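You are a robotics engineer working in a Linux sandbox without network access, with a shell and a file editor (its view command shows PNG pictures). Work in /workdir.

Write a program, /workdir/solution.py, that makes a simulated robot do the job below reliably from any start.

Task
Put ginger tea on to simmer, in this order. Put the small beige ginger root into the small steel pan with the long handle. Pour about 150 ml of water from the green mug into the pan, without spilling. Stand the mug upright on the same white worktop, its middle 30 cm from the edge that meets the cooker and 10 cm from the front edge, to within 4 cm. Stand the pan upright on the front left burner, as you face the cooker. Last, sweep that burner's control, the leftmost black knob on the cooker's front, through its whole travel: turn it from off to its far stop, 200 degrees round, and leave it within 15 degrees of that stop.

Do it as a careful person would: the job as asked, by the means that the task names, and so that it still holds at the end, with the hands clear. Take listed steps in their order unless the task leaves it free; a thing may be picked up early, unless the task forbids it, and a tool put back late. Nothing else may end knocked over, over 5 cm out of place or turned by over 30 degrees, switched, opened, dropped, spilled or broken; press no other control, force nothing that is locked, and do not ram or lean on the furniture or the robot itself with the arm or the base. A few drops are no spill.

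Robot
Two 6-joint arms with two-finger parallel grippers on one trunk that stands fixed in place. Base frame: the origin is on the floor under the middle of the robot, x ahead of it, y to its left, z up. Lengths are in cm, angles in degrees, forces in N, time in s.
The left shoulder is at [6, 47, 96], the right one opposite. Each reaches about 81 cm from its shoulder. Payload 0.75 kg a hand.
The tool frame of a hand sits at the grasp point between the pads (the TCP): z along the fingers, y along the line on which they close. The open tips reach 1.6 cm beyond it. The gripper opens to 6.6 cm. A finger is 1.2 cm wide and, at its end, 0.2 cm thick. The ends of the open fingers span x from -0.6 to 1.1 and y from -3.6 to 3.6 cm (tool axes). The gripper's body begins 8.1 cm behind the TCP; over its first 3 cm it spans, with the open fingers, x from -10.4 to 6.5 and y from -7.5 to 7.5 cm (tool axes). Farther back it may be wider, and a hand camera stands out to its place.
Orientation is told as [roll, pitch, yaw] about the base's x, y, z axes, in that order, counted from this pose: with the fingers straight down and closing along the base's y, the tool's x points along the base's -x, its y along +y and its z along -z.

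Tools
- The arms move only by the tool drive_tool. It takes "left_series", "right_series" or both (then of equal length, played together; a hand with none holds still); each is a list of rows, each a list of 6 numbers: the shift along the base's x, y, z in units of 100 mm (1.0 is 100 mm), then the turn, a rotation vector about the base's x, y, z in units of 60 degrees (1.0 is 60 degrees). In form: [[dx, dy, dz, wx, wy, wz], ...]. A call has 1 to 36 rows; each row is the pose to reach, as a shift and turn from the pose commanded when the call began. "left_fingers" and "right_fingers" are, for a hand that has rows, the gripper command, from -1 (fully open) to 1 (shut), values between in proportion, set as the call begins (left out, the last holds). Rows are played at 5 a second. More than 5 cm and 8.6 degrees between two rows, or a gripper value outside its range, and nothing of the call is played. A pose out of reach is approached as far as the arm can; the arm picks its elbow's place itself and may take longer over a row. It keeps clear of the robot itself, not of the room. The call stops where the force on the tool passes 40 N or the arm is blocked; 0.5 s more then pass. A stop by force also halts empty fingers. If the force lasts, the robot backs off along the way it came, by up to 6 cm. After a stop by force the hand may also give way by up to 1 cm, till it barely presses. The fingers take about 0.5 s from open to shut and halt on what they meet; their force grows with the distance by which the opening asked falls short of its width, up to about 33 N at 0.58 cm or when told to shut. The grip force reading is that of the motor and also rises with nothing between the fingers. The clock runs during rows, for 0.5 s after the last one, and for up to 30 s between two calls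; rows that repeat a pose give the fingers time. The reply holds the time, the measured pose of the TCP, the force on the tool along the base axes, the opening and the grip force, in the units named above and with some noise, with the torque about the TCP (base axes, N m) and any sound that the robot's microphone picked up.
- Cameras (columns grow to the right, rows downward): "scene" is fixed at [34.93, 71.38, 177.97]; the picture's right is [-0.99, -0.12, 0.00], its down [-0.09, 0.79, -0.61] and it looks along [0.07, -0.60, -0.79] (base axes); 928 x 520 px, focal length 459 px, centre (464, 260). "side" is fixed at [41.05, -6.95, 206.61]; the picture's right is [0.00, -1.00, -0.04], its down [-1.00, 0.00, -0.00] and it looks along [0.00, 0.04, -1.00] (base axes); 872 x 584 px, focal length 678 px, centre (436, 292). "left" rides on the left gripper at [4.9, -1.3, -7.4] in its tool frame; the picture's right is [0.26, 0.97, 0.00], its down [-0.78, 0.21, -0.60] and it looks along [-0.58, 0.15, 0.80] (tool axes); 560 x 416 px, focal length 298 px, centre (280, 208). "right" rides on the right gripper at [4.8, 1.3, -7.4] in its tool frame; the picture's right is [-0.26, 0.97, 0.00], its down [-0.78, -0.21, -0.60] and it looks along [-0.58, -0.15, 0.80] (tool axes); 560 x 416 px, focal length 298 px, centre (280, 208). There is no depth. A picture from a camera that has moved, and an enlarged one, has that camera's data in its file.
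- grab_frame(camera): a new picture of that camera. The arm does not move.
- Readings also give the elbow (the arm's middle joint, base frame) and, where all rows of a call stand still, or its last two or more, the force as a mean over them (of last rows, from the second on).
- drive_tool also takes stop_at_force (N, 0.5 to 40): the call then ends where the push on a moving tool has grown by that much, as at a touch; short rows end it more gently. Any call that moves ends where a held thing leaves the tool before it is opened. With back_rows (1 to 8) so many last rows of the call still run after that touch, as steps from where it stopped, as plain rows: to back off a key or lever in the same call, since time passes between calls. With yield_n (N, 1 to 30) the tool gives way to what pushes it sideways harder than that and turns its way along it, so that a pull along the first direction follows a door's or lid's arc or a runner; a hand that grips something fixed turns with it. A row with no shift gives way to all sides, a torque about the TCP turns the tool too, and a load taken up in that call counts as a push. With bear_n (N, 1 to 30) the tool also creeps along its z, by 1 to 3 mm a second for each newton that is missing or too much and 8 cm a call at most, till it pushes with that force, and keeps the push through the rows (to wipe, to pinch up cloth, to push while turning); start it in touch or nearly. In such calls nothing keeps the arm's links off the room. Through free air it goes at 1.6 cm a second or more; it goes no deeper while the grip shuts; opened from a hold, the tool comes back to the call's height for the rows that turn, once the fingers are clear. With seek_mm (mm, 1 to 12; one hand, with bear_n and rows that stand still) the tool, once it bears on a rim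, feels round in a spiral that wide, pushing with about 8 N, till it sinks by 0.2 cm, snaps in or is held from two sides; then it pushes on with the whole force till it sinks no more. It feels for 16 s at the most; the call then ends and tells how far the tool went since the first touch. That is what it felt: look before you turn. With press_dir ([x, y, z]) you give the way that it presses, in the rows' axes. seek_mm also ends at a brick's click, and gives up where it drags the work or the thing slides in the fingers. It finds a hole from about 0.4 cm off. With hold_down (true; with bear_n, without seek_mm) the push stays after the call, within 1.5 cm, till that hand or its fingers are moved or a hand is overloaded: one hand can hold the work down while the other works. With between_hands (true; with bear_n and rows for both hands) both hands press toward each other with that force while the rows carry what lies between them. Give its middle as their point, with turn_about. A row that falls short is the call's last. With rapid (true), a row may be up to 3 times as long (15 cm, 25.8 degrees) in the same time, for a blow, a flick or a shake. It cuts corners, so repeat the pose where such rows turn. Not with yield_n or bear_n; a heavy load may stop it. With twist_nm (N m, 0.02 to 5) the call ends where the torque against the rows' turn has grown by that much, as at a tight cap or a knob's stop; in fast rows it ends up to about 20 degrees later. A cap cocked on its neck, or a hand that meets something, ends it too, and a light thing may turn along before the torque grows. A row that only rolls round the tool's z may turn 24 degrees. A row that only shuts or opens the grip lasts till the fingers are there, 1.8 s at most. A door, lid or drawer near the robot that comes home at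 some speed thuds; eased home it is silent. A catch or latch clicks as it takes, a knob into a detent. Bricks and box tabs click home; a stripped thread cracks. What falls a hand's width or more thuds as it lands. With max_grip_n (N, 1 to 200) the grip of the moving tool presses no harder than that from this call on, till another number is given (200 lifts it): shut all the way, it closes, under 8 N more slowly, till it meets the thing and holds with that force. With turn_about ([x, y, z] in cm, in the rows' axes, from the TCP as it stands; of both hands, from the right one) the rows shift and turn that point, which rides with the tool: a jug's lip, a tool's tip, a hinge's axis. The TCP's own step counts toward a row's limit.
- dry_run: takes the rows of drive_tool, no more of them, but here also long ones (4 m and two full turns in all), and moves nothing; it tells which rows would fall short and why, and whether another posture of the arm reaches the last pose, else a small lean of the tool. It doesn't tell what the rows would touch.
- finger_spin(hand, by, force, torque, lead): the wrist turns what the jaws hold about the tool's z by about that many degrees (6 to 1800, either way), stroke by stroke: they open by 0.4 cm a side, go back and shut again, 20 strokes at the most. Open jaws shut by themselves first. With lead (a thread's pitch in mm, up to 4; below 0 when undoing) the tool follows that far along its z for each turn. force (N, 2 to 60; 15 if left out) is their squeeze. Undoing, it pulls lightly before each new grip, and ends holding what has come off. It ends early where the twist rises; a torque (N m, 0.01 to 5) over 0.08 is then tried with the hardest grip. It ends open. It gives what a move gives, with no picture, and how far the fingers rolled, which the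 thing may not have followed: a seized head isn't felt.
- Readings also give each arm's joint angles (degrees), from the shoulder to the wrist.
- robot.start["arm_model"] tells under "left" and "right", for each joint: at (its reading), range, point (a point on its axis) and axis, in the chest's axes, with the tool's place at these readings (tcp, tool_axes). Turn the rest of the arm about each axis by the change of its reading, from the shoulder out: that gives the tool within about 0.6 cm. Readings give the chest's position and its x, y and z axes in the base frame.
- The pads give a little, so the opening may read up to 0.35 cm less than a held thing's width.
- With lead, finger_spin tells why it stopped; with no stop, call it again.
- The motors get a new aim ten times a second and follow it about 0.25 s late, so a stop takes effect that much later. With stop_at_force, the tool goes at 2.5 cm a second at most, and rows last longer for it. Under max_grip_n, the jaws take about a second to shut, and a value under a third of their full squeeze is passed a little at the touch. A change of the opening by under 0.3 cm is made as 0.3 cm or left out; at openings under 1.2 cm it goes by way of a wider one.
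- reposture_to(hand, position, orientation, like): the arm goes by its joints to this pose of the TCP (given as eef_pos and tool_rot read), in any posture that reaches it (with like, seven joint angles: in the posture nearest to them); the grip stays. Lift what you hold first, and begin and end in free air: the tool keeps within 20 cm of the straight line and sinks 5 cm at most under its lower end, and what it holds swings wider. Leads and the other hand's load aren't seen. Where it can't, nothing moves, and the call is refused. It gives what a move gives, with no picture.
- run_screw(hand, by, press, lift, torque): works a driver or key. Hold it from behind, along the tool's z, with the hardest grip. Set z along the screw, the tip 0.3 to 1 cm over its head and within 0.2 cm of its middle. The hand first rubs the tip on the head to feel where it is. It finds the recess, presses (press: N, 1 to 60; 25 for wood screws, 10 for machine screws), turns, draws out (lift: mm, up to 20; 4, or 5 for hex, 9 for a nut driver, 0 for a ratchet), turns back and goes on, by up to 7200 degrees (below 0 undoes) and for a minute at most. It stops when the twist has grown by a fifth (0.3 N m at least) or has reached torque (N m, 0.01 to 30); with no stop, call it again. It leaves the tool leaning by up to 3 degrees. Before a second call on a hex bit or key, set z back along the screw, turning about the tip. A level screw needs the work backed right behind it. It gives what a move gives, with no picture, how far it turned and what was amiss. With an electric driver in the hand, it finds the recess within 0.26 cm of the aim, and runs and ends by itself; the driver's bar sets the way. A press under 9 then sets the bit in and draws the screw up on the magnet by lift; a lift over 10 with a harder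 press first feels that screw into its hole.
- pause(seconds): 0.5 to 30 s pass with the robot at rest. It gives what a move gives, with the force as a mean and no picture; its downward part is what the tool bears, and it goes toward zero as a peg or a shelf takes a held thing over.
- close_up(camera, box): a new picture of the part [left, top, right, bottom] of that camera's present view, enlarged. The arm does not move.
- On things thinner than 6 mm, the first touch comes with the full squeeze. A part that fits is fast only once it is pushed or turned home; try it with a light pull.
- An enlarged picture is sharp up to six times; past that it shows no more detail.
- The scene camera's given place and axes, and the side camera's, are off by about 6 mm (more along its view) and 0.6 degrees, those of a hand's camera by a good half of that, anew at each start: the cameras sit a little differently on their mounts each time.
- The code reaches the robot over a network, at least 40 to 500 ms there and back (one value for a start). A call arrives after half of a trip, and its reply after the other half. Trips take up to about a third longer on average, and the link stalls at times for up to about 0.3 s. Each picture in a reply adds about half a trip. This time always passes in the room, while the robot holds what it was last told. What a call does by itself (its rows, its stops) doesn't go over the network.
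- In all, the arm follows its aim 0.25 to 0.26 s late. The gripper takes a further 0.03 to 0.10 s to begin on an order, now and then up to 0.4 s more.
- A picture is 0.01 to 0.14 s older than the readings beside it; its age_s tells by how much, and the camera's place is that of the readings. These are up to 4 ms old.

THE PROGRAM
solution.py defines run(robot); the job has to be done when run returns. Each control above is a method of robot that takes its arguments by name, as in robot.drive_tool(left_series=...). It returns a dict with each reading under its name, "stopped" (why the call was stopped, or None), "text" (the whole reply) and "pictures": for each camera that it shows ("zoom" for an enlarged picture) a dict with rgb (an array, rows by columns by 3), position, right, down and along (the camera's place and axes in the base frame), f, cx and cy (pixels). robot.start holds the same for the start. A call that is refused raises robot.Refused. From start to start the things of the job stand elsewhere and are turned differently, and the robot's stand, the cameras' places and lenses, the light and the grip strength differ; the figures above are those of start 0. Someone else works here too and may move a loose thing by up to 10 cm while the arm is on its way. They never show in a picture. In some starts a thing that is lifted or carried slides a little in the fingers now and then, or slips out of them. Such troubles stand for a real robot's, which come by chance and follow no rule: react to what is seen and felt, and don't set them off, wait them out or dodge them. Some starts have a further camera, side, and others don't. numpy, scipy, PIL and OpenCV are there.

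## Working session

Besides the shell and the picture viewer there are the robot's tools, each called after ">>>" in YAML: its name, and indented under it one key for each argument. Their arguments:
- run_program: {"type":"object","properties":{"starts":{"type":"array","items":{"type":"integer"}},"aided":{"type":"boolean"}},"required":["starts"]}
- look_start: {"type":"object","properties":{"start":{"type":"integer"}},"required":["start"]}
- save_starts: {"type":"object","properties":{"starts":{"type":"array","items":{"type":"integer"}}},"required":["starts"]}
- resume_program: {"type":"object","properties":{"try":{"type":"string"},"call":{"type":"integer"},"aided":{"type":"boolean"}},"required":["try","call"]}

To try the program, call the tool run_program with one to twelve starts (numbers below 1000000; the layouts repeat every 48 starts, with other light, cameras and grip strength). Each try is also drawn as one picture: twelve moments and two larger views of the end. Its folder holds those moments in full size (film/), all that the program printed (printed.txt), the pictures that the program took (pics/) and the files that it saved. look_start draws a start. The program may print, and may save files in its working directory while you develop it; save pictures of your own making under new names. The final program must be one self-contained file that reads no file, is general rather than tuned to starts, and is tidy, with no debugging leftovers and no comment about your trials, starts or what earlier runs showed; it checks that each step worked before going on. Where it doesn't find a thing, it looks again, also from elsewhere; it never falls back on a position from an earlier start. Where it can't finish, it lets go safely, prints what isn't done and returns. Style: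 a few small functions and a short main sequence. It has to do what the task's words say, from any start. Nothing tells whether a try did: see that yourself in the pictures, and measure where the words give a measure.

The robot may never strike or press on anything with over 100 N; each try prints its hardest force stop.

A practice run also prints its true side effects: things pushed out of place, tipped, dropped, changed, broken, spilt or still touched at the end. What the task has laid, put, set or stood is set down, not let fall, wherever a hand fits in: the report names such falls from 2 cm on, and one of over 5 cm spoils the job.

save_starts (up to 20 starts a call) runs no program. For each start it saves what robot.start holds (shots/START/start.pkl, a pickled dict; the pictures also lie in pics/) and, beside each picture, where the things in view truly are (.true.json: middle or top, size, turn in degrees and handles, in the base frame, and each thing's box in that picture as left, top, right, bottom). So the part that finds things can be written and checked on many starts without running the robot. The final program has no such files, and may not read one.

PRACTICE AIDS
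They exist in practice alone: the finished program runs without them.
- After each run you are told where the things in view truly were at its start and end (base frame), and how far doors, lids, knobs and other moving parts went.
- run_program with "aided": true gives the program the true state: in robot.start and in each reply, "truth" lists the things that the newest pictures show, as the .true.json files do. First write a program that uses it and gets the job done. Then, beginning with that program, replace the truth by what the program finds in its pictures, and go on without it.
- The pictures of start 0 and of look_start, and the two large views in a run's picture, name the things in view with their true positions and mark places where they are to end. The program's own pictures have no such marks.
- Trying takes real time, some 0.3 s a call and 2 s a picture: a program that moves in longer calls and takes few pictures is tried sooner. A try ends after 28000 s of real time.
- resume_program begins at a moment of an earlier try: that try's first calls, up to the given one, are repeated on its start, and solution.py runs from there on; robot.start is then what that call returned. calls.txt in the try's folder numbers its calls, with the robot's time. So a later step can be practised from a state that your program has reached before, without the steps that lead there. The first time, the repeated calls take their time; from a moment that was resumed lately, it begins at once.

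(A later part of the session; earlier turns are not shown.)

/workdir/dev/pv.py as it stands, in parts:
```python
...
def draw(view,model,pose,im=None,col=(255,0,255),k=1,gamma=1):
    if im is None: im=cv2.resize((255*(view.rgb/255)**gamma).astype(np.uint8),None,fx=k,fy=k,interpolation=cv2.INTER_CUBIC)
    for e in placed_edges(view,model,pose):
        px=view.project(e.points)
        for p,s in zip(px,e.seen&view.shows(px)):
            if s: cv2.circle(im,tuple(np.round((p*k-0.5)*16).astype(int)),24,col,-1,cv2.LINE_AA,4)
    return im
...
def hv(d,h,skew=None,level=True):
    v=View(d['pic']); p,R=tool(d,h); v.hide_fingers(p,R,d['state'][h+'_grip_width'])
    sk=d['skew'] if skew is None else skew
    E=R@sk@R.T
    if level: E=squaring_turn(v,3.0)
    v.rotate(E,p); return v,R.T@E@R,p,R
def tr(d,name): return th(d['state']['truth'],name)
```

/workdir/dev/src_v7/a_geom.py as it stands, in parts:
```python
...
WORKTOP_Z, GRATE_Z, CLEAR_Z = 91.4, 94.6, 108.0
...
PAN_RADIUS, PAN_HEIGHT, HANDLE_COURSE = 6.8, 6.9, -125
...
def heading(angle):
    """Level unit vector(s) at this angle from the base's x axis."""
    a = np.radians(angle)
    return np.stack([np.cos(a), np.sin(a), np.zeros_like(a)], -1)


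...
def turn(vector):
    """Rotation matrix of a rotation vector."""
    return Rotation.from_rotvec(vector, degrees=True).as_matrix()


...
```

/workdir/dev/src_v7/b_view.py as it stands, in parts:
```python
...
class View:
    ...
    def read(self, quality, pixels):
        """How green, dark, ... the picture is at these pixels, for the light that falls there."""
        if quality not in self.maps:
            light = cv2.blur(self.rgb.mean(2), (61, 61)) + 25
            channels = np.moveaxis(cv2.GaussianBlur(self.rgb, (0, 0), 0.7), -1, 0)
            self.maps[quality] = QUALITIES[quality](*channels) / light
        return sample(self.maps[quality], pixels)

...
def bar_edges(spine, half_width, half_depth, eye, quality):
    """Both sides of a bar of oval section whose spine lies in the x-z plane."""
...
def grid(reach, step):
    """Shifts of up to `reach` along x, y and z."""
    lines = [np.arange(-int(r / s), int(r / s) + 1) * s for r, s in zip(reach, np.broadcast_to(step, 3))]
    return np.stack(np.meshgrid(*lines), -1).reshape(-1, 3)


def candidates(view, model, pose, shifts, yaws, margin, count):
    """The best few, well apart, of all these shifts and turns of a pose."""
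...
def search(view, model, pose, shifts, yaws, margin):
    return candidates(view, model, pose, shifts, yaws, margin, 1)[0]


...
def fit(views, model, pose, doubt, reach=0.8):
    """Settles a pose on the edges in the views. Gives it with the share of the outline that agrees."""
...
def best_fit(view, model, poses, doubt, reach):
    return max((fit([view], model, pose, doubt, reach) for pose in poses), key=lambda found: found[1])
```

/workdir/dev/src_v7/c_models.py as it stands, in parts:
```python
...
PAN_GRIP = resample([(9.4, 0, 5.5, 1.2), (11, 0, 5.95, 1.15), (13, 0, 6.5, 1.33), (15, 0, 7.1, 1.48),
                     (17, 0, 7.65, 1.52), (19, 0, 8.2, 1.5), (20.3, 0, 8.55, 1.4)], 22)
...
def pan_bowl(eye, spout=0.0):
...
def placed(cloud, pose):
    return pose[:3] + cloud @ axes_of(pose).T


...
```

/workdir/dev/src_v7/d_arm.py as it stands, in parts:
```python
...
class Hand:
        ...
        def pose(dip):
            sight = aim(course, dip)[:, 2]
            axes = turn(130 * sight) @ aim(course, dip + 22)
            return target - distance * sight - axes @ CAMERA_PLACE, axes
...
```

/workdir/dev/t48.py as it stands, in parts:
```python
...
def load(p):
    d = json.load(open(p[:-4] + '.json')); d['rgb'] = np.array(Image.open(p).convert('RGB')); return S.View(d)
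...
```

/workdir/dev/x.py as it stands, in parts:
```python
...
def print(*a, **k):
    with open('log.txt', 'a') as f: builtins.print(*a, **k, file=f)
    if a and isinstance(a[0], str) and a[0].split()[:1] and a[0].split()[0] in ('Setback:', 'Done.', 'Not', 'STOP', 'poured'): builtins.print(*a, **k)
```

View /workdir/dev/o70.png

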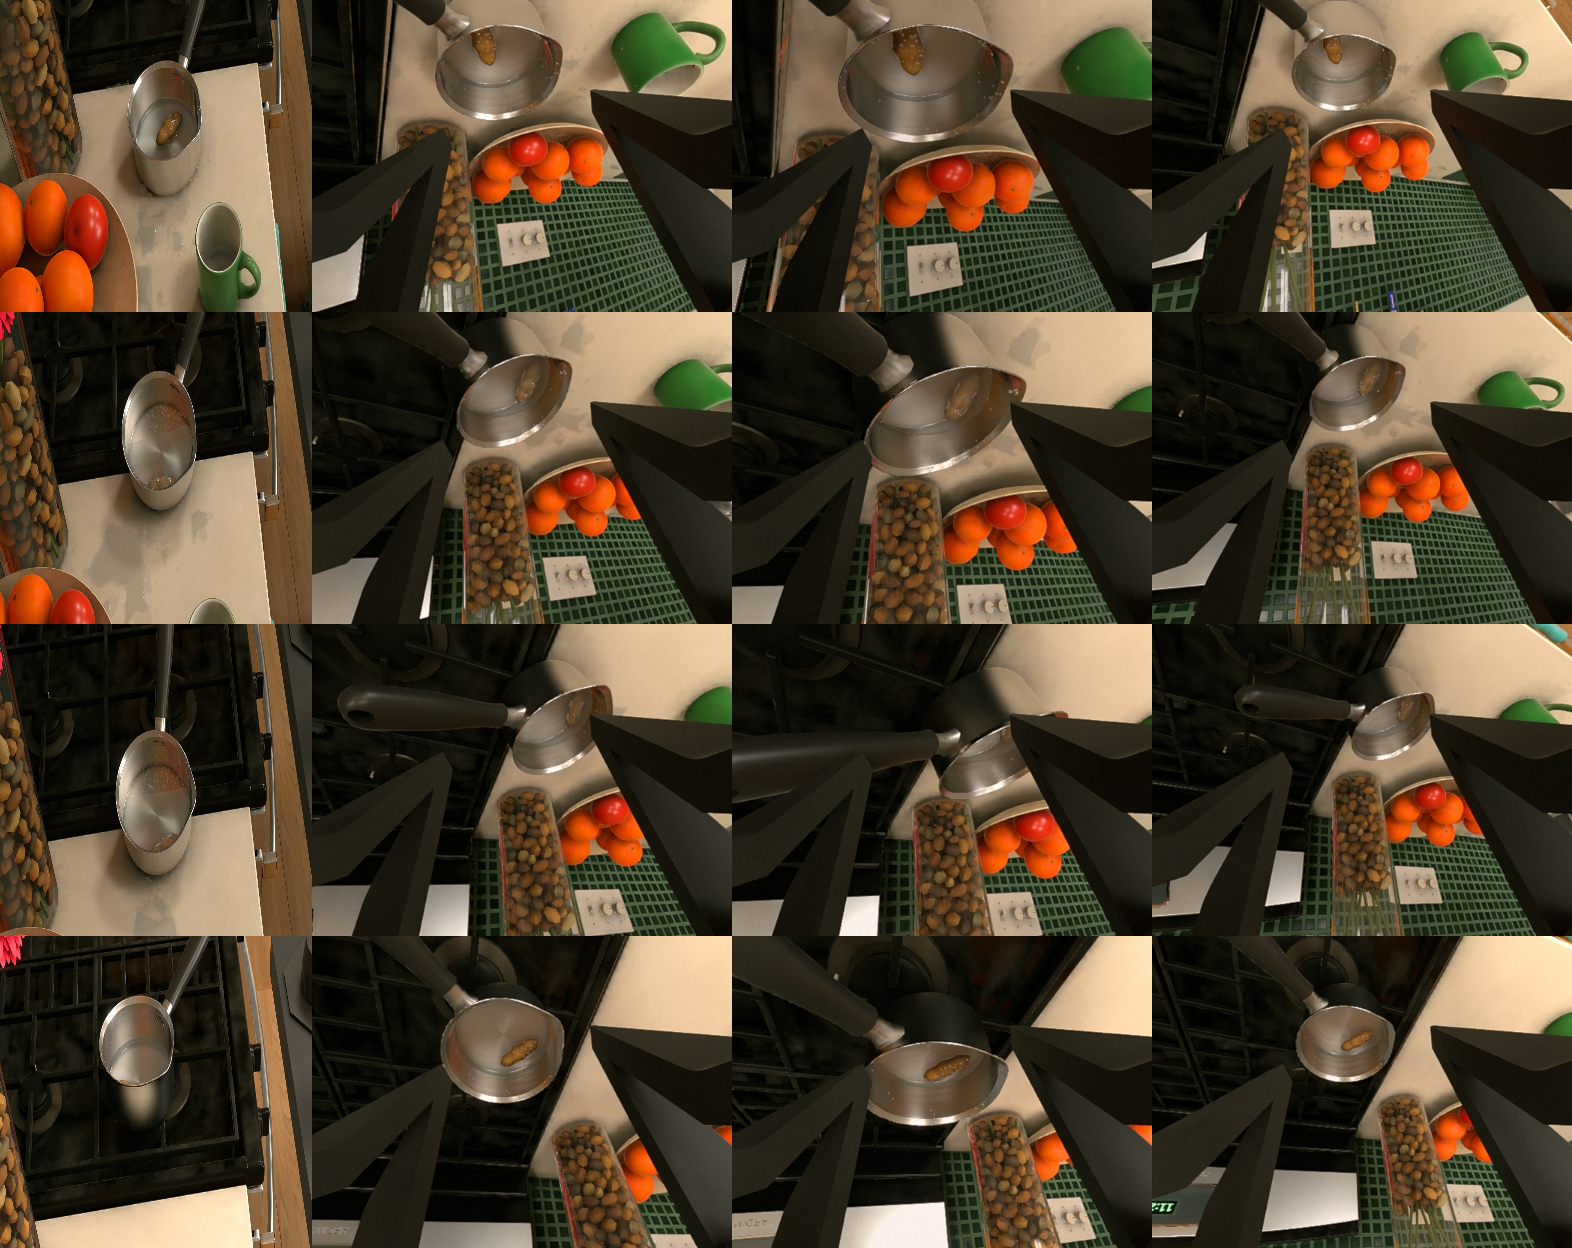

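```bash
cd /workdir && cat > dev/t71.py <<'E'
from pv import *
out=[]
for r in sorted(glob.glob('/workdir/runs/0[4-9]*_start*')):
    fs=sorted(glob.glob(r+'/p*.pkl'))
    if len(fs)<25: 
        continue
    d=pickle.load(open(fs[0],'rb'))
    if not d['state'].get('truth'): continue
    for f in fs[-22:]:
        d=pickle.load(open(f,'rb'))
        if d['cam']!='right' or not d['state'].get('truth'): continue
        t=[x for x in d['state']['truth'] if x['name']=='milk pan']
        if t and abs(t[0]['foot_top_z'][0]-94.6)<0.3 and d['state']['right_grip_width']>6 and d['state']['right_eef_pos'][2]>105 and t[0].get('handles'):
            out.append(f); break
print(len(out)); pickle.dump(out,open('/workdir/dev/oncooker.pkl','wb'))
ims=[cv2.resize(pickle.load(open(f,'rb'))['pic']['rgb'],(280,208)) for f in out[:24]]
while len(ims)%6: ims.append(0*ims[0])
cv2.imwrite('/workdir/dev/o70.png',np.vstack([np.hstack(ims[i:i+6]) for i in range(0,len(ims),6)])[:,:,::-1])
E
cd dev && time python3 t71.py
```

```text
30
real	0m4.414s
user	0m1.080s
sys	0m1.193s
```

View /workdir/dev/o70.png

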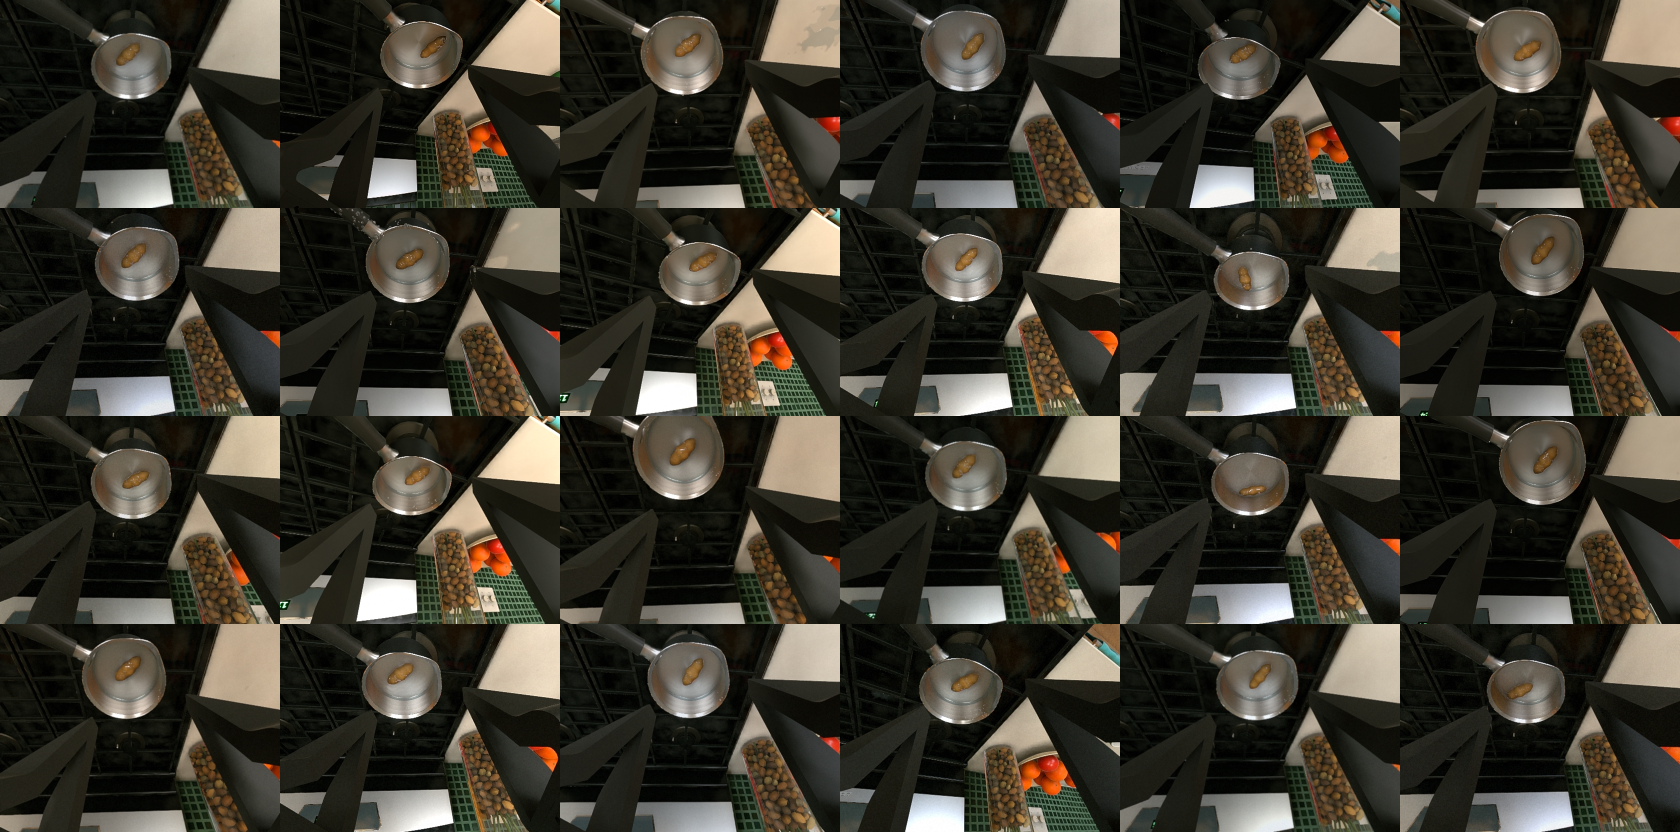

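```bash
cd /workdir && cat > dev/t72.py <<'E'
from pv import *
import time
from multiprocessing import Pool
def pan_against_cooker(eye):
    root = np.linspace(7.3, 8.7, 6)[:, None] * X + 5.2 * Z
    return (bar_edges(PAN_GRIP[:, :3], PAN_GRIP[:, 3], 1.05, eye, "pale") + bar_edges(root, 0.85, 0.7, eye, "pale")
            + pan_bowl(eye, spout=0.85))
def fallen(view, near):
    spots=[]
    for z, lean in ((WORKTOP_Z, 0), (92.4, -10), (93.2, -19), (GRATE_Z, 0)):
        for spot in candidates(view, pan_bowl, np.r_[near[:2], z, HANDLE_COURSE, lean, 0], grid((12, 12, 0), 0.4), [0], 0.35, 2):
            spots.append(search(view, pan_against_cooker, spot, grid((0.4, 0.4, 0), 0.2), range(-50, 51, 2), 0.3))
    return best_fit(view, pan_against_cooker, spots, [2, 2, 1, 10, 6, 2], 0.6)
def one(job):
    f,t=job
    d=pickle.load(open(f,'rb')); v,E,p,R=hv(d,'right')
    if t is None: t=tr(d,'milk pan')
    hd=np.array(t['handles'][0]); near=np.r_[hd[:2]-16*heading(t['yaw'])[:2]+[3,-3],0]
    t0=time.time(); pose,s=fallen(v,near)
    e=placed(np.array([16.0,0,7.6]),pose)-hd
    im=draw(v,pan_against_cooker,pose,gamma=0.6)
    return f.split('runs/')[1],round(s,2),'yaw',round(pose[3]-t['yaw'],1),'z',round(pose[2],1),'lean',pose[4:].round(),t['tilt'],'handle along/aside/up',(turn(-Z*t['yaw'])@e).round(1),round(time.time()-t0,1),im
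T={107:{'yaw': -118.0, 'tilt': 0,'handles': [[43.8, -12.0, 99.0]]},108:{'yaw': -125.0, 'tilt': 19,'handles': [[41.1, -18.5, 104.8]]},109:{'yaw': -102.0, 'tilt': 17,'handles': [[46.4, -20.1, 105.0]]},110:{'yaw': -134.0, 'tilt': 0, 'handles': [[39.1, -33.3, 102.2]]}}
jobs=[(f'/workdir/runs/{r}_start38424/r{i}.pkl',T[r]) for r in T for i in range(3)]+[(f,None) for f in pickle.load(open('/workdir/dev/oncooker.pkl','rb'))]
with Pool(4) as P: res=P.map(one,jobs)
for r in res: print(*r[:-1])
ims=[cv2.resize(r[-1],(420,312),interpolation=cv2.INTER_AREA) for r in res[:16]]
cv2.imwrite('/workdir/dev/o70.png',np.vstack([np.hstack(ims[i:i+4]) for i in range(0,16,4)])[:,:,::-1])
E
cd dev && nproc && time OMP_NUM_THREADS=1 python3 t72.py
```

```text
2
107_start38424/r0.pkl 0.4 yaw 14.6 z 91.6 lean [ 1. -0.] 0 handle along/aside/up [-0.4  4.2 -0.1] 3.1
107_start38424/r1.pkl 0.42 yaw 14.8 z 91.5 lean [ 1. -0.] 0 handle along/aside/up [-0.4  4.2 -0.2] 3.3
107_start38424/r2.pkl 0.37 yaw 13.6 z 91.2 lean [ 2. -1.] 0 handle along/aside/up [-0.6  4.1 -0.6] 4.1
108_start38424/r0.pkl 0.51 yaw 2.9 z 93.2 lean [-17.  -1.] 19 handle along/aside/up [ 0.1  0.5 -0.4] 3.1
108_start38424/r1.pkl 0.53 yaw 2.9 z 93.3 lean [-18.  -1.] 19 handle along/aside/up [ 0.1  0.4 -0.2] 1.9
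108_start38424/r2.pkl 0.54 yaw 2.4 z 93.4 lean [-18.  -1.] 19 handle along/aside/up [ 0.1  0.4 -0.1] 3.8
109_start38424/r0.pkl 0.51 yaw 1.2 z 93.3 lean [-17.   0.] 17 handle along/aside/up [0.2 0.3 0.2] 3.9
109_start38424/r1.pkl 0.34 yaw -40.3 z 93.2 lean [-20.  -1.] 17 handle along/aside/up [-11.3  -0.7  -1.5] 3.9
109_start38424/r2.pkl 0.52 yaw 1.6 z 93.4 lean [-16.   1.] 17 handle along/aside/up [0.1 0.3 0.2] 4.1
110_start38424/r0.pkl 0.59 yaw 0.4 z 95.0 lean [ 0. -1.] 0 handle along/aside/up [0.2 0.2 0.1] 4.3
110_start38424/r1.pkl 0.55 yaw 0.5 z 94.9 lean [-0. -0.] 0 handle along/aside/up [0.3 0.2 0.2] 4.3
110_start38424/r2.pkl 0.54 yaw 1.1 z 95.0 lean [ 1. -1.] 0 handle along/aside/up [ 0.2  0.3 -0. ] 4.7
044_start0/p237.pkl 0.6 yaw 1.6 z 95.5 lean [ 1. -1.] 0 handle along/aside/up [0.2 0.4 0.6] 4.6
044_start3/p179.pkl 0.57 yaw 1.3 z 94.2 lean [ 1. -1.] 0 handle along/aside/up [-0.6  0.6 -0.7] 3.6
044_start6/p211.pkl 0.62 yaw 1.0 z 94.6 lean [ 0. -0.] 0 handle along/aside/up [ 0.   0.4 -0.1] 3.6
045_start2/p138.pkl 0.68 yaw 0.7 z 94.9 lean [ 0. -0.] 0 handle along/aside/up [ 0.2 -0.2  0.1] 4.7
045_start21/p137.pkl 0.59 yaw 0.5 z 94.9 lean [ 1. -1.] 0 handle along/aside/up [ 0.3  0.6 -0. ] 3.7
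045_start6/p140.pkl 0.65 yaw 0.4 z 94.6 lean [ 0. -0.] 0 handle along/aside/up [ 0.   0.4 -0.1] 2.8
067_start144/p173.pkl 0.64 yaw 1.1 z 95.1 lean [ 0. -1.] 0 handle along/aside/up [0.7 0.2 0.3] 2.6
067_start145/p207.pkl 0.63 yaw 1.1 z 95.0 lean [ 1. -0.] 0 handle along/aside/up [0.7 0.5 0.2] 3.2
067_start147/p166.pkl 0.58 yaw 1.2 z 95.2 lean [ 1. -1.] 0 handle along/aside/up [0.5 0.3 0.2] 2.4
067_start166/p169.pkl 0.59 yaw 0.9 z 94.6 lean [ 0. -1.] 0 handle along/aside/up [-0.3  0.4 -0.2] 3.9
075_start144/p174.pkl 0.59 yaw 2.0 z 95.1 lean [ 1. -1.] 0 handle along/aside/up [0.8 0.3 0.2] 3.0
075_start145/p153.pkl 0.66 yaw 0.9 z 95.0 lean [ 0. -1.] 0 handle along/aside/up [0.7 0.3 0.2] 3.4
075_start146/p161.pkl 0.61 yaw 1.2 z 95.7 lean [ 0. -1.] 0 handle along/aside/up [ 0.2 -0.4  1. ] 2.1
075_start147/p157.pkl 0.55 yaw 0.9 z 95.1 lean [ 1. -1.] 0 handle along/aside/up [0.4 0.5 0. ] 3.2
075_start150/p202.pkl 0.71 yaw 0.9 z 95.0 lean [ 0. -0.] 0 handle along/aside/up [-0.2  0.9  0.3] 3.2
075_start169/p159.pkl 0.61 yaw 1.1 z 94.7 lean [ 1. -1.] 0 handle along/aside/up [ 0.   0.2 -0.2] 3.0
076_start144/p169.pkl 0.61 yaw 1.0 z 95.0 lean [ 0. -0.] 0 handle along/aside/up [0.8 0.1 0.4] 2.0
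076_start145/p156.pkl 0.62 yaw 0.9 z 95.0 lean [ 0. -0.] 0 handle along/aside/up [0.8 0.2 0.3] 2.8
076_start150/p161.pkl 0.66 yaw 0.1 z 95.1 lean [ 0. -0.] 0 handle along/aside/up [-0.2  0.8  0.4] 3.4
076_start166/p166.pkl 0.6 yaw 0.8 z 94.6 lean [ 1. -1.] 0 handle along/aside/up [-0.2  0.3 -0.3] 2.4
076_start2/p161.pkl 0.62 yaw 0.5 z 94.8 lean [ 0. -0.] 0 handle along/aside/up [ 0.3 -0.1  0.1] 3.8
076_start23/p160.pkl 0.57 yaw 1.1 z 95.1 lean [ 1. -1.] 0 handle along/aside/up [0.6 0.3 0.2] 2.9
080_start0/p163.pkl 0.63 yaw 1.3 z 95.4 lean [ 1. -1.] 0 handle along/aside/up [0.1 0.1 0.5] 3.7
080_start144/p176.pkl 0.58 yaw 1.8 z 95.1 lean [ 1. -1.] 0 handle along/aside/up [0.6 0.4 0.1] 3.1
080_start150/p163.pkl 0.65 yaw 0.2 z 95.1 lean [ 0. -0.] 0 handle along/aside/up [-0.2  0.8  0.3] 2.9
080_start166/p168.pkl 0.59 yaw 0.7 z 94.6 lean [ 1. -1.] 0 handle along/aside/up [-0.2  0.3 -0.3] 2.5
080_start2/p164.pkl 0.57 yaw 1.5 z 94.8 lean [ 1. -1.] 0 handle along/aside/up [ 0.4  0.3 -0.2] 1.6
080_start6/p164.pkl 0.58 yaw 0.8 z 94.6 lean [ 1. -0.] 0 handle along/aside/up [-0.   0.4 -0.2] 3.6
084_start0/p179.pkl 0.6 yaw 1.1 z 95.4 lean [ 1. -1.] 0 handle along/aside/up [0.2 0.3 0.5] 2.2
084_start4816/p179.pkl 0.59 yaw 0.6 z 95.1 lean [ 1. -1.] 0 handle along/aside/up [0.  0.5 0.1] 2.1
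real	0m41.336s
user	1m18.222s
sys	0m1.016s
```

View /workdir/dev/o70.png

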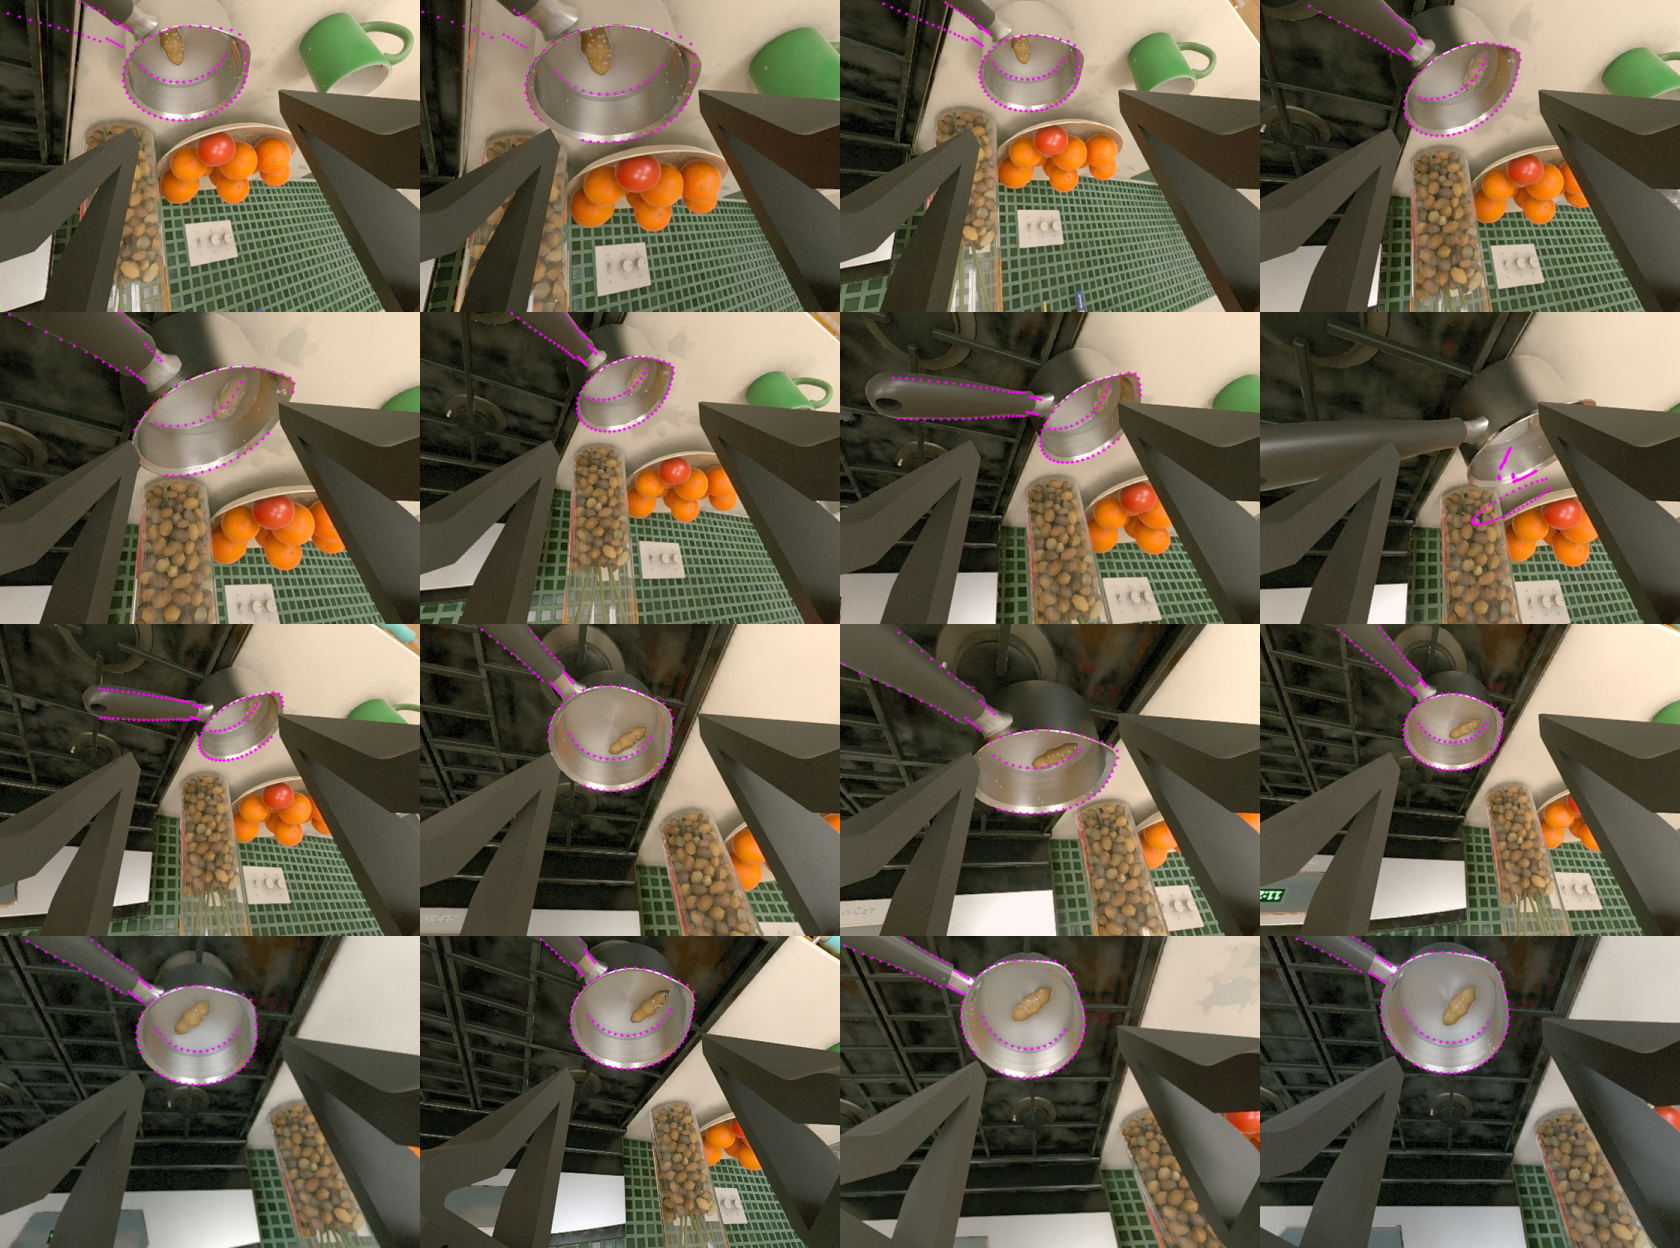

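```bash
cd /workdir && python3 - <<'E'
import glob,re,numpy as np
v=[]
for f in sorted(glob.glob('runs/0[7-9]*/log.txt')+glob.glob('runs/100*/log.txt')):
    for l in open(f):
        m=re.match(r'handle \[([^\]]*)\] ([\d.]+)',l)
        if m: v.append([float(x) for x in m.group(1).split()]+[float(m.group(2))])
v=np.array(v); a=np.radians(-125); al=v[:,0]*np.cos(a)+v[:,1]*np.sin(a); asd=-v[:,0]*np.sin(a)+v[:,1]*np.cos(a)
for n,x in (('along',al),('aside',asd),('up',v[:,2]),('score',v[:,3])): print(n,len(x),np.percentile(x,[0,5,25,50,75,95,100]).round(2))
E
grep -n "on_worktop\|poses\[\"pan\"\]\|\.burner" src/*.py | cut -c1-150; sed -n 1,60p src/h_mug.py | head -5; cat src/k_knob.py | head -70 | grep -n "kitchen\."
```

```text
along 66 [-0.71 -0.22  0.5   0.89  1.27  1.71  1.76]
aside 66 [-1.4  -1.24 -0.76 -0.39  0.03  0.67  2.62]
up 66 [-0.57 -0.23  0.09  0.42  0.78  1.37  2.25]
score 66 [0.17 0.37 0.47 0.5  0.53 0.57 0.57]
src/f_kitchen.py:10:        self.corner = self.burner = None
src/f_kitchen.py:69:    def on_worktop(self, thing):
src/h_mug.py:99:    stands = kitchen.poses["pan"]
src/h_mug.py:111:    hand, stands = kitchen.left, kitchen.poses["pan"]
src/h_mug.py:146:    hand, pan = kitchen.left, np.r_[kitchen.poses["pan"][:2], WORKTOP_Z]
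src/i_pan.py:75:    hand, pan = kitchen.right, kitchen.poses["pan"]
src/i_pan.py:81:        kitchen.poses["pan"] = pan + np.r_[slide * back, 0, 0, 0]
src/i_pan.py:89:    hand, goal = kitchen.right, np.r_[kitchen.burner[:2] + shift, GRATE_Z, HANDLE_COURSE, 0, 0]
src/i_pan.py:92:    kitchen.poses["pan"] = goal
src/i_pan.py:98:    for view in burner_views(kitchen.right, kitchen.burner):
src/i_pan.py:99:        pan = find(view, BOWL, np.r_[kitchen.burner, 0], grid((11, 11, 0), 0.35), near_by=True)
src/i_pan.py:100:        print('off burner', LOG[-1][1][:3] - kitchen.burner, round(LOG[-1][2], 2))  #dbg
src/i_pan.py:109:    hand, way = kitchen.right, heading(bearing(kitchen.burner - pan))
src/i_pan.py:110:    inside, middle = (np.r_[place[:2], pan[2] + PAN_HEIGHT - 0.9] for place in (pan, kitchen.burner))
src/i_pan.py:124:    if kitchen.on_worktop(PAN):
src/i_pan.py:125:        kitchen.burner = find_burner(kitchen)
src/i_pan.py:131:        if norm(pan[:2] - kitchen.burner[:2]) < near_enough:
src/z_main.py:19:            sought = list(filter(kitchen.on_worktop, things))


# ---------------------------------------------------------------- the water

def water_volume(view, mug):
52:    hand = kitchen.right
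53:    pivot = kitchen.corner + [-2.8, -14, -6]
```

```bash
cd /workdir/dev && sed -e 's/1.05, eye, "pale")/1.05, eye, "~pale")/' -e 's/0.85, 0.7, eye, "pale")/0.85, 0.7, eye, "~pale")/' t72.py > t73.py && OMP_NUM_THREADS=1 python3 t73.py | cut -c1-130 | awk 'NR<=12 || NR%3==0'; sed -n 40,91p ../src/a_geom.py; sed -n 1,14p ../src/a_geom.py
```

```text
107_start38424/r0.pkl 0.57 yaw 0.6 z 91.5 lean [ 1. -1.] 0 handle along/aside/up [ 0.1  0.4 -0.2] 3.5
107_start38424/r1.pkl 0.55 yaw 0.8 z 91.5 lean [ 1. -0.] 0 handle along/aside/up [ 0.2  0.3 -0.1] 4.2
107_start38424/r2.pkl 0.57 yaw 0.4 z 91.5 lean [ 1. -0.] 0 handle along/aside/up [ 0.1  0.3 -0.1] 4.0
108_start38424/r0.pkl 0.53 yaw 2.9 z 93.2 lean [-17.  -1.] 19 handle along/aside/up [ 0.1  0.4 -0.4] 4.3
108_start38424/r1.pkl 0.57 yaw 2.8 z 93.3 lean [-18.  -1.] 19 handle along/aside/up [ 0.1  0.4 -0.2] 4.4
108_start38424/r2.pkl 0.58 yaw 2.4 z 93.4 lean [-18.  -1.] 19 handle along/aside/up [ 0.1  0.4 -0.1] 3.7
109_start38424/r0.pkl 0.52 yaw 1.2 z 93.3 lean [-17.   0.] 17 handle along/aside/up [0.2 0.3 0.2] 3.6
109_start38424/r1.pkl 0.41 yaw -35.9 z 93.1 lean [-21.  -1.] 17 handle along/aside/up [-10.5   1.   -1.1] 3.9
109_start38424/r2.pkl 0.52 yaw 1.6 z 93.4 lean [-16.   1.] 17 handle along/aside/up [0.1 0.3 0.2] 4.1
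110_start38424/r0.pkl 0.61 yaw 0.4 z 95.0 lean [ 0. -1.] 0 handle along/aside/up [0.2 0.2 0.1] 3.8
110_start38424/r1.pkl 0.5 yaw 0.8 z 94.8 lean [-0. -1.] 0 handle along/aside/up [0.2 0.3 0.1] 4.3
110_start38424/r2.pkl 0.55 yaw 1.1 z 95.0 lean [ 1. -1.] 0 handle along/aside/up [ 0.2  0.3 -0. ] 4.0
044_start6/p211.pkl 0.62 yaw 1.0 z 94.6 lean [ 0. -0.] 0 handle along/aside/up [ 0.   0.4 -0.1] 4.8
045_start6/p140.pkl 0.64 yaw 0.4 z 94.6 lean [ 0. -0.] 0 handle along/aside/up [ 0.   0.4 -0.1] 5.2
067_start147/p166.pkl 0.37 yaw 46.9 z 94.9 lean [ 2. -1.] 0 handle along/aside/up [-4.7 11.9 -0.1] 3.4
075_start145/p153.pkl 0.52 yaw 13.4 z 95.0 lean [ 0. -1.] 0 handle along/aside/up [0.3 3.7 0.3] 5.1
075_start150/p202.pkl 0.55 yaw 13.8 z 95.0 lean [ 0. -0.] 0 handle along/aside/up [-0.6  4.4  0.3] 5.6
076_start145/p156.pkl 0.62 yaw 1.0 z 95.0 lean [ 0. -0.] 0 handle along/aside/up [0.8 0.3 0.3] 4.5
076_start2/p161.pkl 0.62 yaw 0.5 z 94.8 lean [ 0. -0.] 0 handle along/aside/up [ 0.3 -0.1  0.1] 4.0
080_start144/p176.pkl 0.58 yaw 1.8 z 95.1 lean [ 1. -1.] 0 handle along/aside/up [0.6 0.4 0.1] 3.9
080_start2/p164.pkl 0.58 yaw 1.4 z 94.8 lean [ 1. -1.] 0 handle along/aside/up [ 0.4  0.2 -0.2] 1.9
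084_start4816/p179.pkl 0.44 yaw 50.8 z 95.0 lean [ 1. -1.] 0 handle along/aside/up [-5.9 12.8  0.2] 1.5
    v = np.asarray(v, float)
    return v / norm(v)[..., None]


def heading(angle):
    """Level unit vector(s) at this angle from the base's x axis."""
    a = np.radians(angle)
    return np.stack([np.cos(a), np.sin(a), np.zeros_like(a)], -1)


def bearing(v):
    return np.degrees(np.arctan2(v[1], v[0]))


def wrap(angle):
    return (angle + 180) % 360 - 180


def turn(vector):
    """Rotation matrix of a rotation vector."""
    return Rotation.from_rotvec(vector, degrees=True).as_matrix()


def turn_of(matrix):
    return Rotation.from_matrix(matrix).as_rotvec(degrees=True)


def angle_between(a, b):
    return np.degrees(np.arccos(np.clip(unit(a) @ unit(b), -1, 1)))


def swing_between(a, b):
    """The shortest rotation vector that turns one direction into another."""
    axis = np.cross(a, b)
    return axis / max(norm(axis), 1e-9) * angle_between(a, b)


def tool_axes(along, closing):
    z = unit(along)
    y = unit(closing - z * (closing @ z))
    return np.column_stack([np.cross(y, z), y, z])


def tipped_up(axes, angle):
    return turn(angle * unit(np.cross(axes[:, 2], Z))) @ axes


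def aim(course, dip):
    """Tool axes that point along a course, dipped below level, the jaws closing level."""
    d = np.radians(dip)
    return tool_axes(heading(course) * np.cos(d) - Z * np.sin(d), heading(course + 90))

"""Ginger tea: ginger into the pan, water from the mug, mug aside, pan on the burner, knob round.

Lengths are in cm, angles in degrees, places in the robot's base frame.
"""
import copy
from collections import namedtuple
from itertools import chain, product

import cv2
import numpy as np
from scipy import ndimage
from scipy.spatial import ConvexHull, cKDTree
from scipy.spatial.transform import Rotation
```

```bash
cd /workdir/dev && python3 - <<'E'
s=open('t72.py').read()
a=s.index('def fallen'); b=s.index('def one')
s=s[:a]+'''def fallen(view, near):
    rests = [np.r_[near[:2], z, HANDLE_COURSE, lean, 0] for z, lean in ((WORKTOP_Z, 0), (92.4, -10), (93.2, -19), (GRATE_Z, 0))]
    spots = [spot for rest in rests for spot in candidates(view, pan_bowl, rest, grid((12, 12, 0), 0.4), [0], 0.35, 2)]
    bowl, _ = best_fit(view, pan_bowl, spots, [2, 2, 1, 0, 6, 2], 0.6)
    fits = [fit([view], model, search(view, model, bowl, grid((0.4, 0.4, 0), 0.2), range(-50, 51, 2), 0.3), [1, 1, 1, 10, 3, 1], 0.6) for model in (pan_model, pan_against_cooker)]
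    pose, s = max(fits, key=lambda found: found[1])
    return pose, np.array([f[1] for f in fits])
'''+s[b:]
s=s.replace('round(s,2)','s.round(2)')
open('t73.py','w').write(s)
E
OMP_NUM_THREADS=1 python3 t73.py | sed 's/handle along.aside.up//; s/_start//; s/.pkl//' | cut -c1-130
```

```text
10738424/r0 [0.55 0.41] yaw 0.4 z 91.5 lean [ 1. -1.] 0  [ 0.1  0.3 -0.2] 2.2
10738424/r1 [0.53 0.43] yaw 0.6 z 91.5 lean [ 1. -0.] 0  [ 0.2  0.3 -0.1] 1.6
10738424/r2 [0.57 0.36] yaw 0.1 z 91.5 lean [ 1. -1.] 0  [ 0.   0.2 -0.1] 1.8
10838424/r0 [0.42 0.51] yaw 2.7 z 93.3 lean [-18.  -1.] 19  [ 0.1  0.3 -0.2] 1.1
10838424/r1 [0.44 0.53] yaw 2.7 z 93.4 lean [-18.  -0.] 19  [ 0.1  0.4 -0.1] 1.3
10838424/r2 [0.42 0.54] yaw 2.4 z 93.5 lean [-18.  -1.] 19  [ 0.1  0.4 -0.1] 0.8
10938424/r0 [0.33 0.43] yaw -1.3 z 93.1 lean [-20.   2.] 17  [-0.1 -0.3  0.7] 2.3
10938424/r1 [0.22 0.41] yaw -38.8 z 93.4 lean [-21.  -1.] 17  [-10.8  -0.8  -1.1] 2.2
10938424/r2 [0.32 0.43] yaw -0.9 z 93.1 lean [-20.   2.] 17  [-0.2 -0.2  0.6] 1.9
11038424/r0 [0.41 0.59] yaw 0.4 z 95.0 lean [ 0. -1.] 0  [0.2 0.2 0.1] 2.3
11038424/r1 [0.34 0.55] yaw 0.7 z 94.8 lean [-0. -0.] 0  [0.3 0.2 0.2] 2.1
11038424/r2 [0.43 0.53] yaw 1.2 z 95.0 lean [ 1. -2.] 0  [ 0.2  0.3 -0.1] 1.9
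0440/p237 [0.48 0.59] yaw 1.5 z 95.5 lean [ 1. -1.] 0  [0.2 0.4 0.6] 2.1
0443/p179 [0.58 0.57] yaw -14.7 z 94.2 lean [ 1. -1.] 0  [-1.1 -3.8 -0.8] 1.1
0446/p211 [0.56 0.62] yaw 1.1 z 94.6 lean [ 0. -0.] 0  [ 0.   0.4 -0.2] 2.5
0452/p138 [0.53 0.67] yaw 0.7 z 94.9 lean [ 0. -0.] 0  [ 0.2 -0.2  0.1] 2.3
04521/p137 [0.4  0.59] yaw 0.5 z 94.9 lean [ 1. -1.] 0  [ 0.3  0.6 -0. ] 2.0
0456/p140 [0.49 0.65] yaw 0.4 z 94.6 lean [ 0. -0.] 0  [ 0.   0.4 -0.2] 2.1
067144/p173 [0.58 0.64] yaw 1.1 z 95.1 lean [ 0. -1.] 0  [0.7 0.1 0.3] 1.5
067145/p207 [0.46 0.63] yaw 1.1 z 95.0 lean [ 1. -1.] 0  [0.7 0.5 0.2] 1.4
067147/p166 [0.42 0.58] yaw 1.2 z 95.2 lean [ 1. -1.] 0  [0.5 0.3 0.2] 2.4
067166/p169 [0.5  0.58] yaw 0.9 z 94.6 lean [ 0. -1.] 0  [-0.3  0.4 -0.3] 2.2
075144/p174 [0.48 0.58] yaw 2.0 z 95.1 lean [ 1. -1.] 0  [0.8 0.3 0.2] 1.3
075145/p153 [0.47 0.65] yaw 0.9 z 95.0 lean [ 0. -1.] 0  [0.7 0.3 0.2] 1.7
075146/p161 [0.52 0.62] yaw 1.3 z 95.7 lean [ 0. -1.] 0  [ 0.2 -0.4  0.9] 1.9
075147/p157 [0.41 0.55] yaw 0.8 z 95.1 lean [ 1. -1.] 0  [0.5 0.5 0.1] 1.7
075150/p202 [0.52 0.71] yaw 1.0 z 95.0 lean [ 0. -0.] 0  [-0.2  0.9  0.3] 2.1
075169/p159 [0.45 0.61] yaw 1.1 z 94.7 lean [ 0. -1.] 0  [ 0.   0.2 -0.2] 1.9
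076144/p169 [0.36 0.53] yaw 3.5 z 92.6 lean [ 1. -2.] 0  [-0.   1.7 -2.5] 2.0
076145/p156 [0.43 0.62] yaw 1.0 z 95.0 lean [ 0. -0.] 0  [0.8 0.2 0.3] 2.1
076150/p161 [0.57 0.66] yaw 0.2 z 95.1 lean [ 0. -1.] 0  [-0.2  0.8  0.4] 1.7
076166/p166 [0.51 0.59] yaw 0.8 z 94.6 lean [ 0. -1.] 0  [-0.2  0.4 -0.3] 2.3
0762/p161 [0.45 0.62] yaw 0.5 z 94.8 lean [ 0. -1.] 0  [ 0.3 -0.1  0.1] 1.3
07623/p160 [0.5  0.56] yaw 1.0 z 95.1 lean [ 0. -1.] 0  [0.6 0.3 0.2] 1.6
0800/p163 [0.53 0.63] yaw 1.3 z 95.4 lean [ 1. -1.] 0  [0.1 0.1 0.5] 1.3
080144/p176 [0.43 0.59] yaw 1.7 z 95.1 lean [ 1. -1.] 0  [0.6 0.3 0.1] 2.2
080150/p163 [0.58 0.65] yaw 0.2 z 95.1 lean [ 0. -1.] 0  [-0.2  0.8  0.3] 1.1
080166/p168 [0.48 0.58] yaw 0.7 z 94.6 lean [ 0. -1.] 0  [-0.2  0.3 -0.3] 1.9
0802/p164 [0.41 0.57] yaw 1.5 z 94.8 lean [ 1. -1.] 0  [ 0.4  0.3 -0.2] 0.9
0806/p164 [0.39 0.35] yaw -11.0 z 93.1 lean [-2.  0.] 0  [-0.6 -2.8 -1.1] 1.1
0840/p179 [0.5 0.6] yaw 1.1 z 95.4 lean [ 1. -1.] 0  [0.2 0.3 0.5] 0.8
0844816/p179 [0.57 0.58] yaw 0.6 z 95.1 lean [ 1. -1.] 0  [0.  0.5 0.1] 0.8
```

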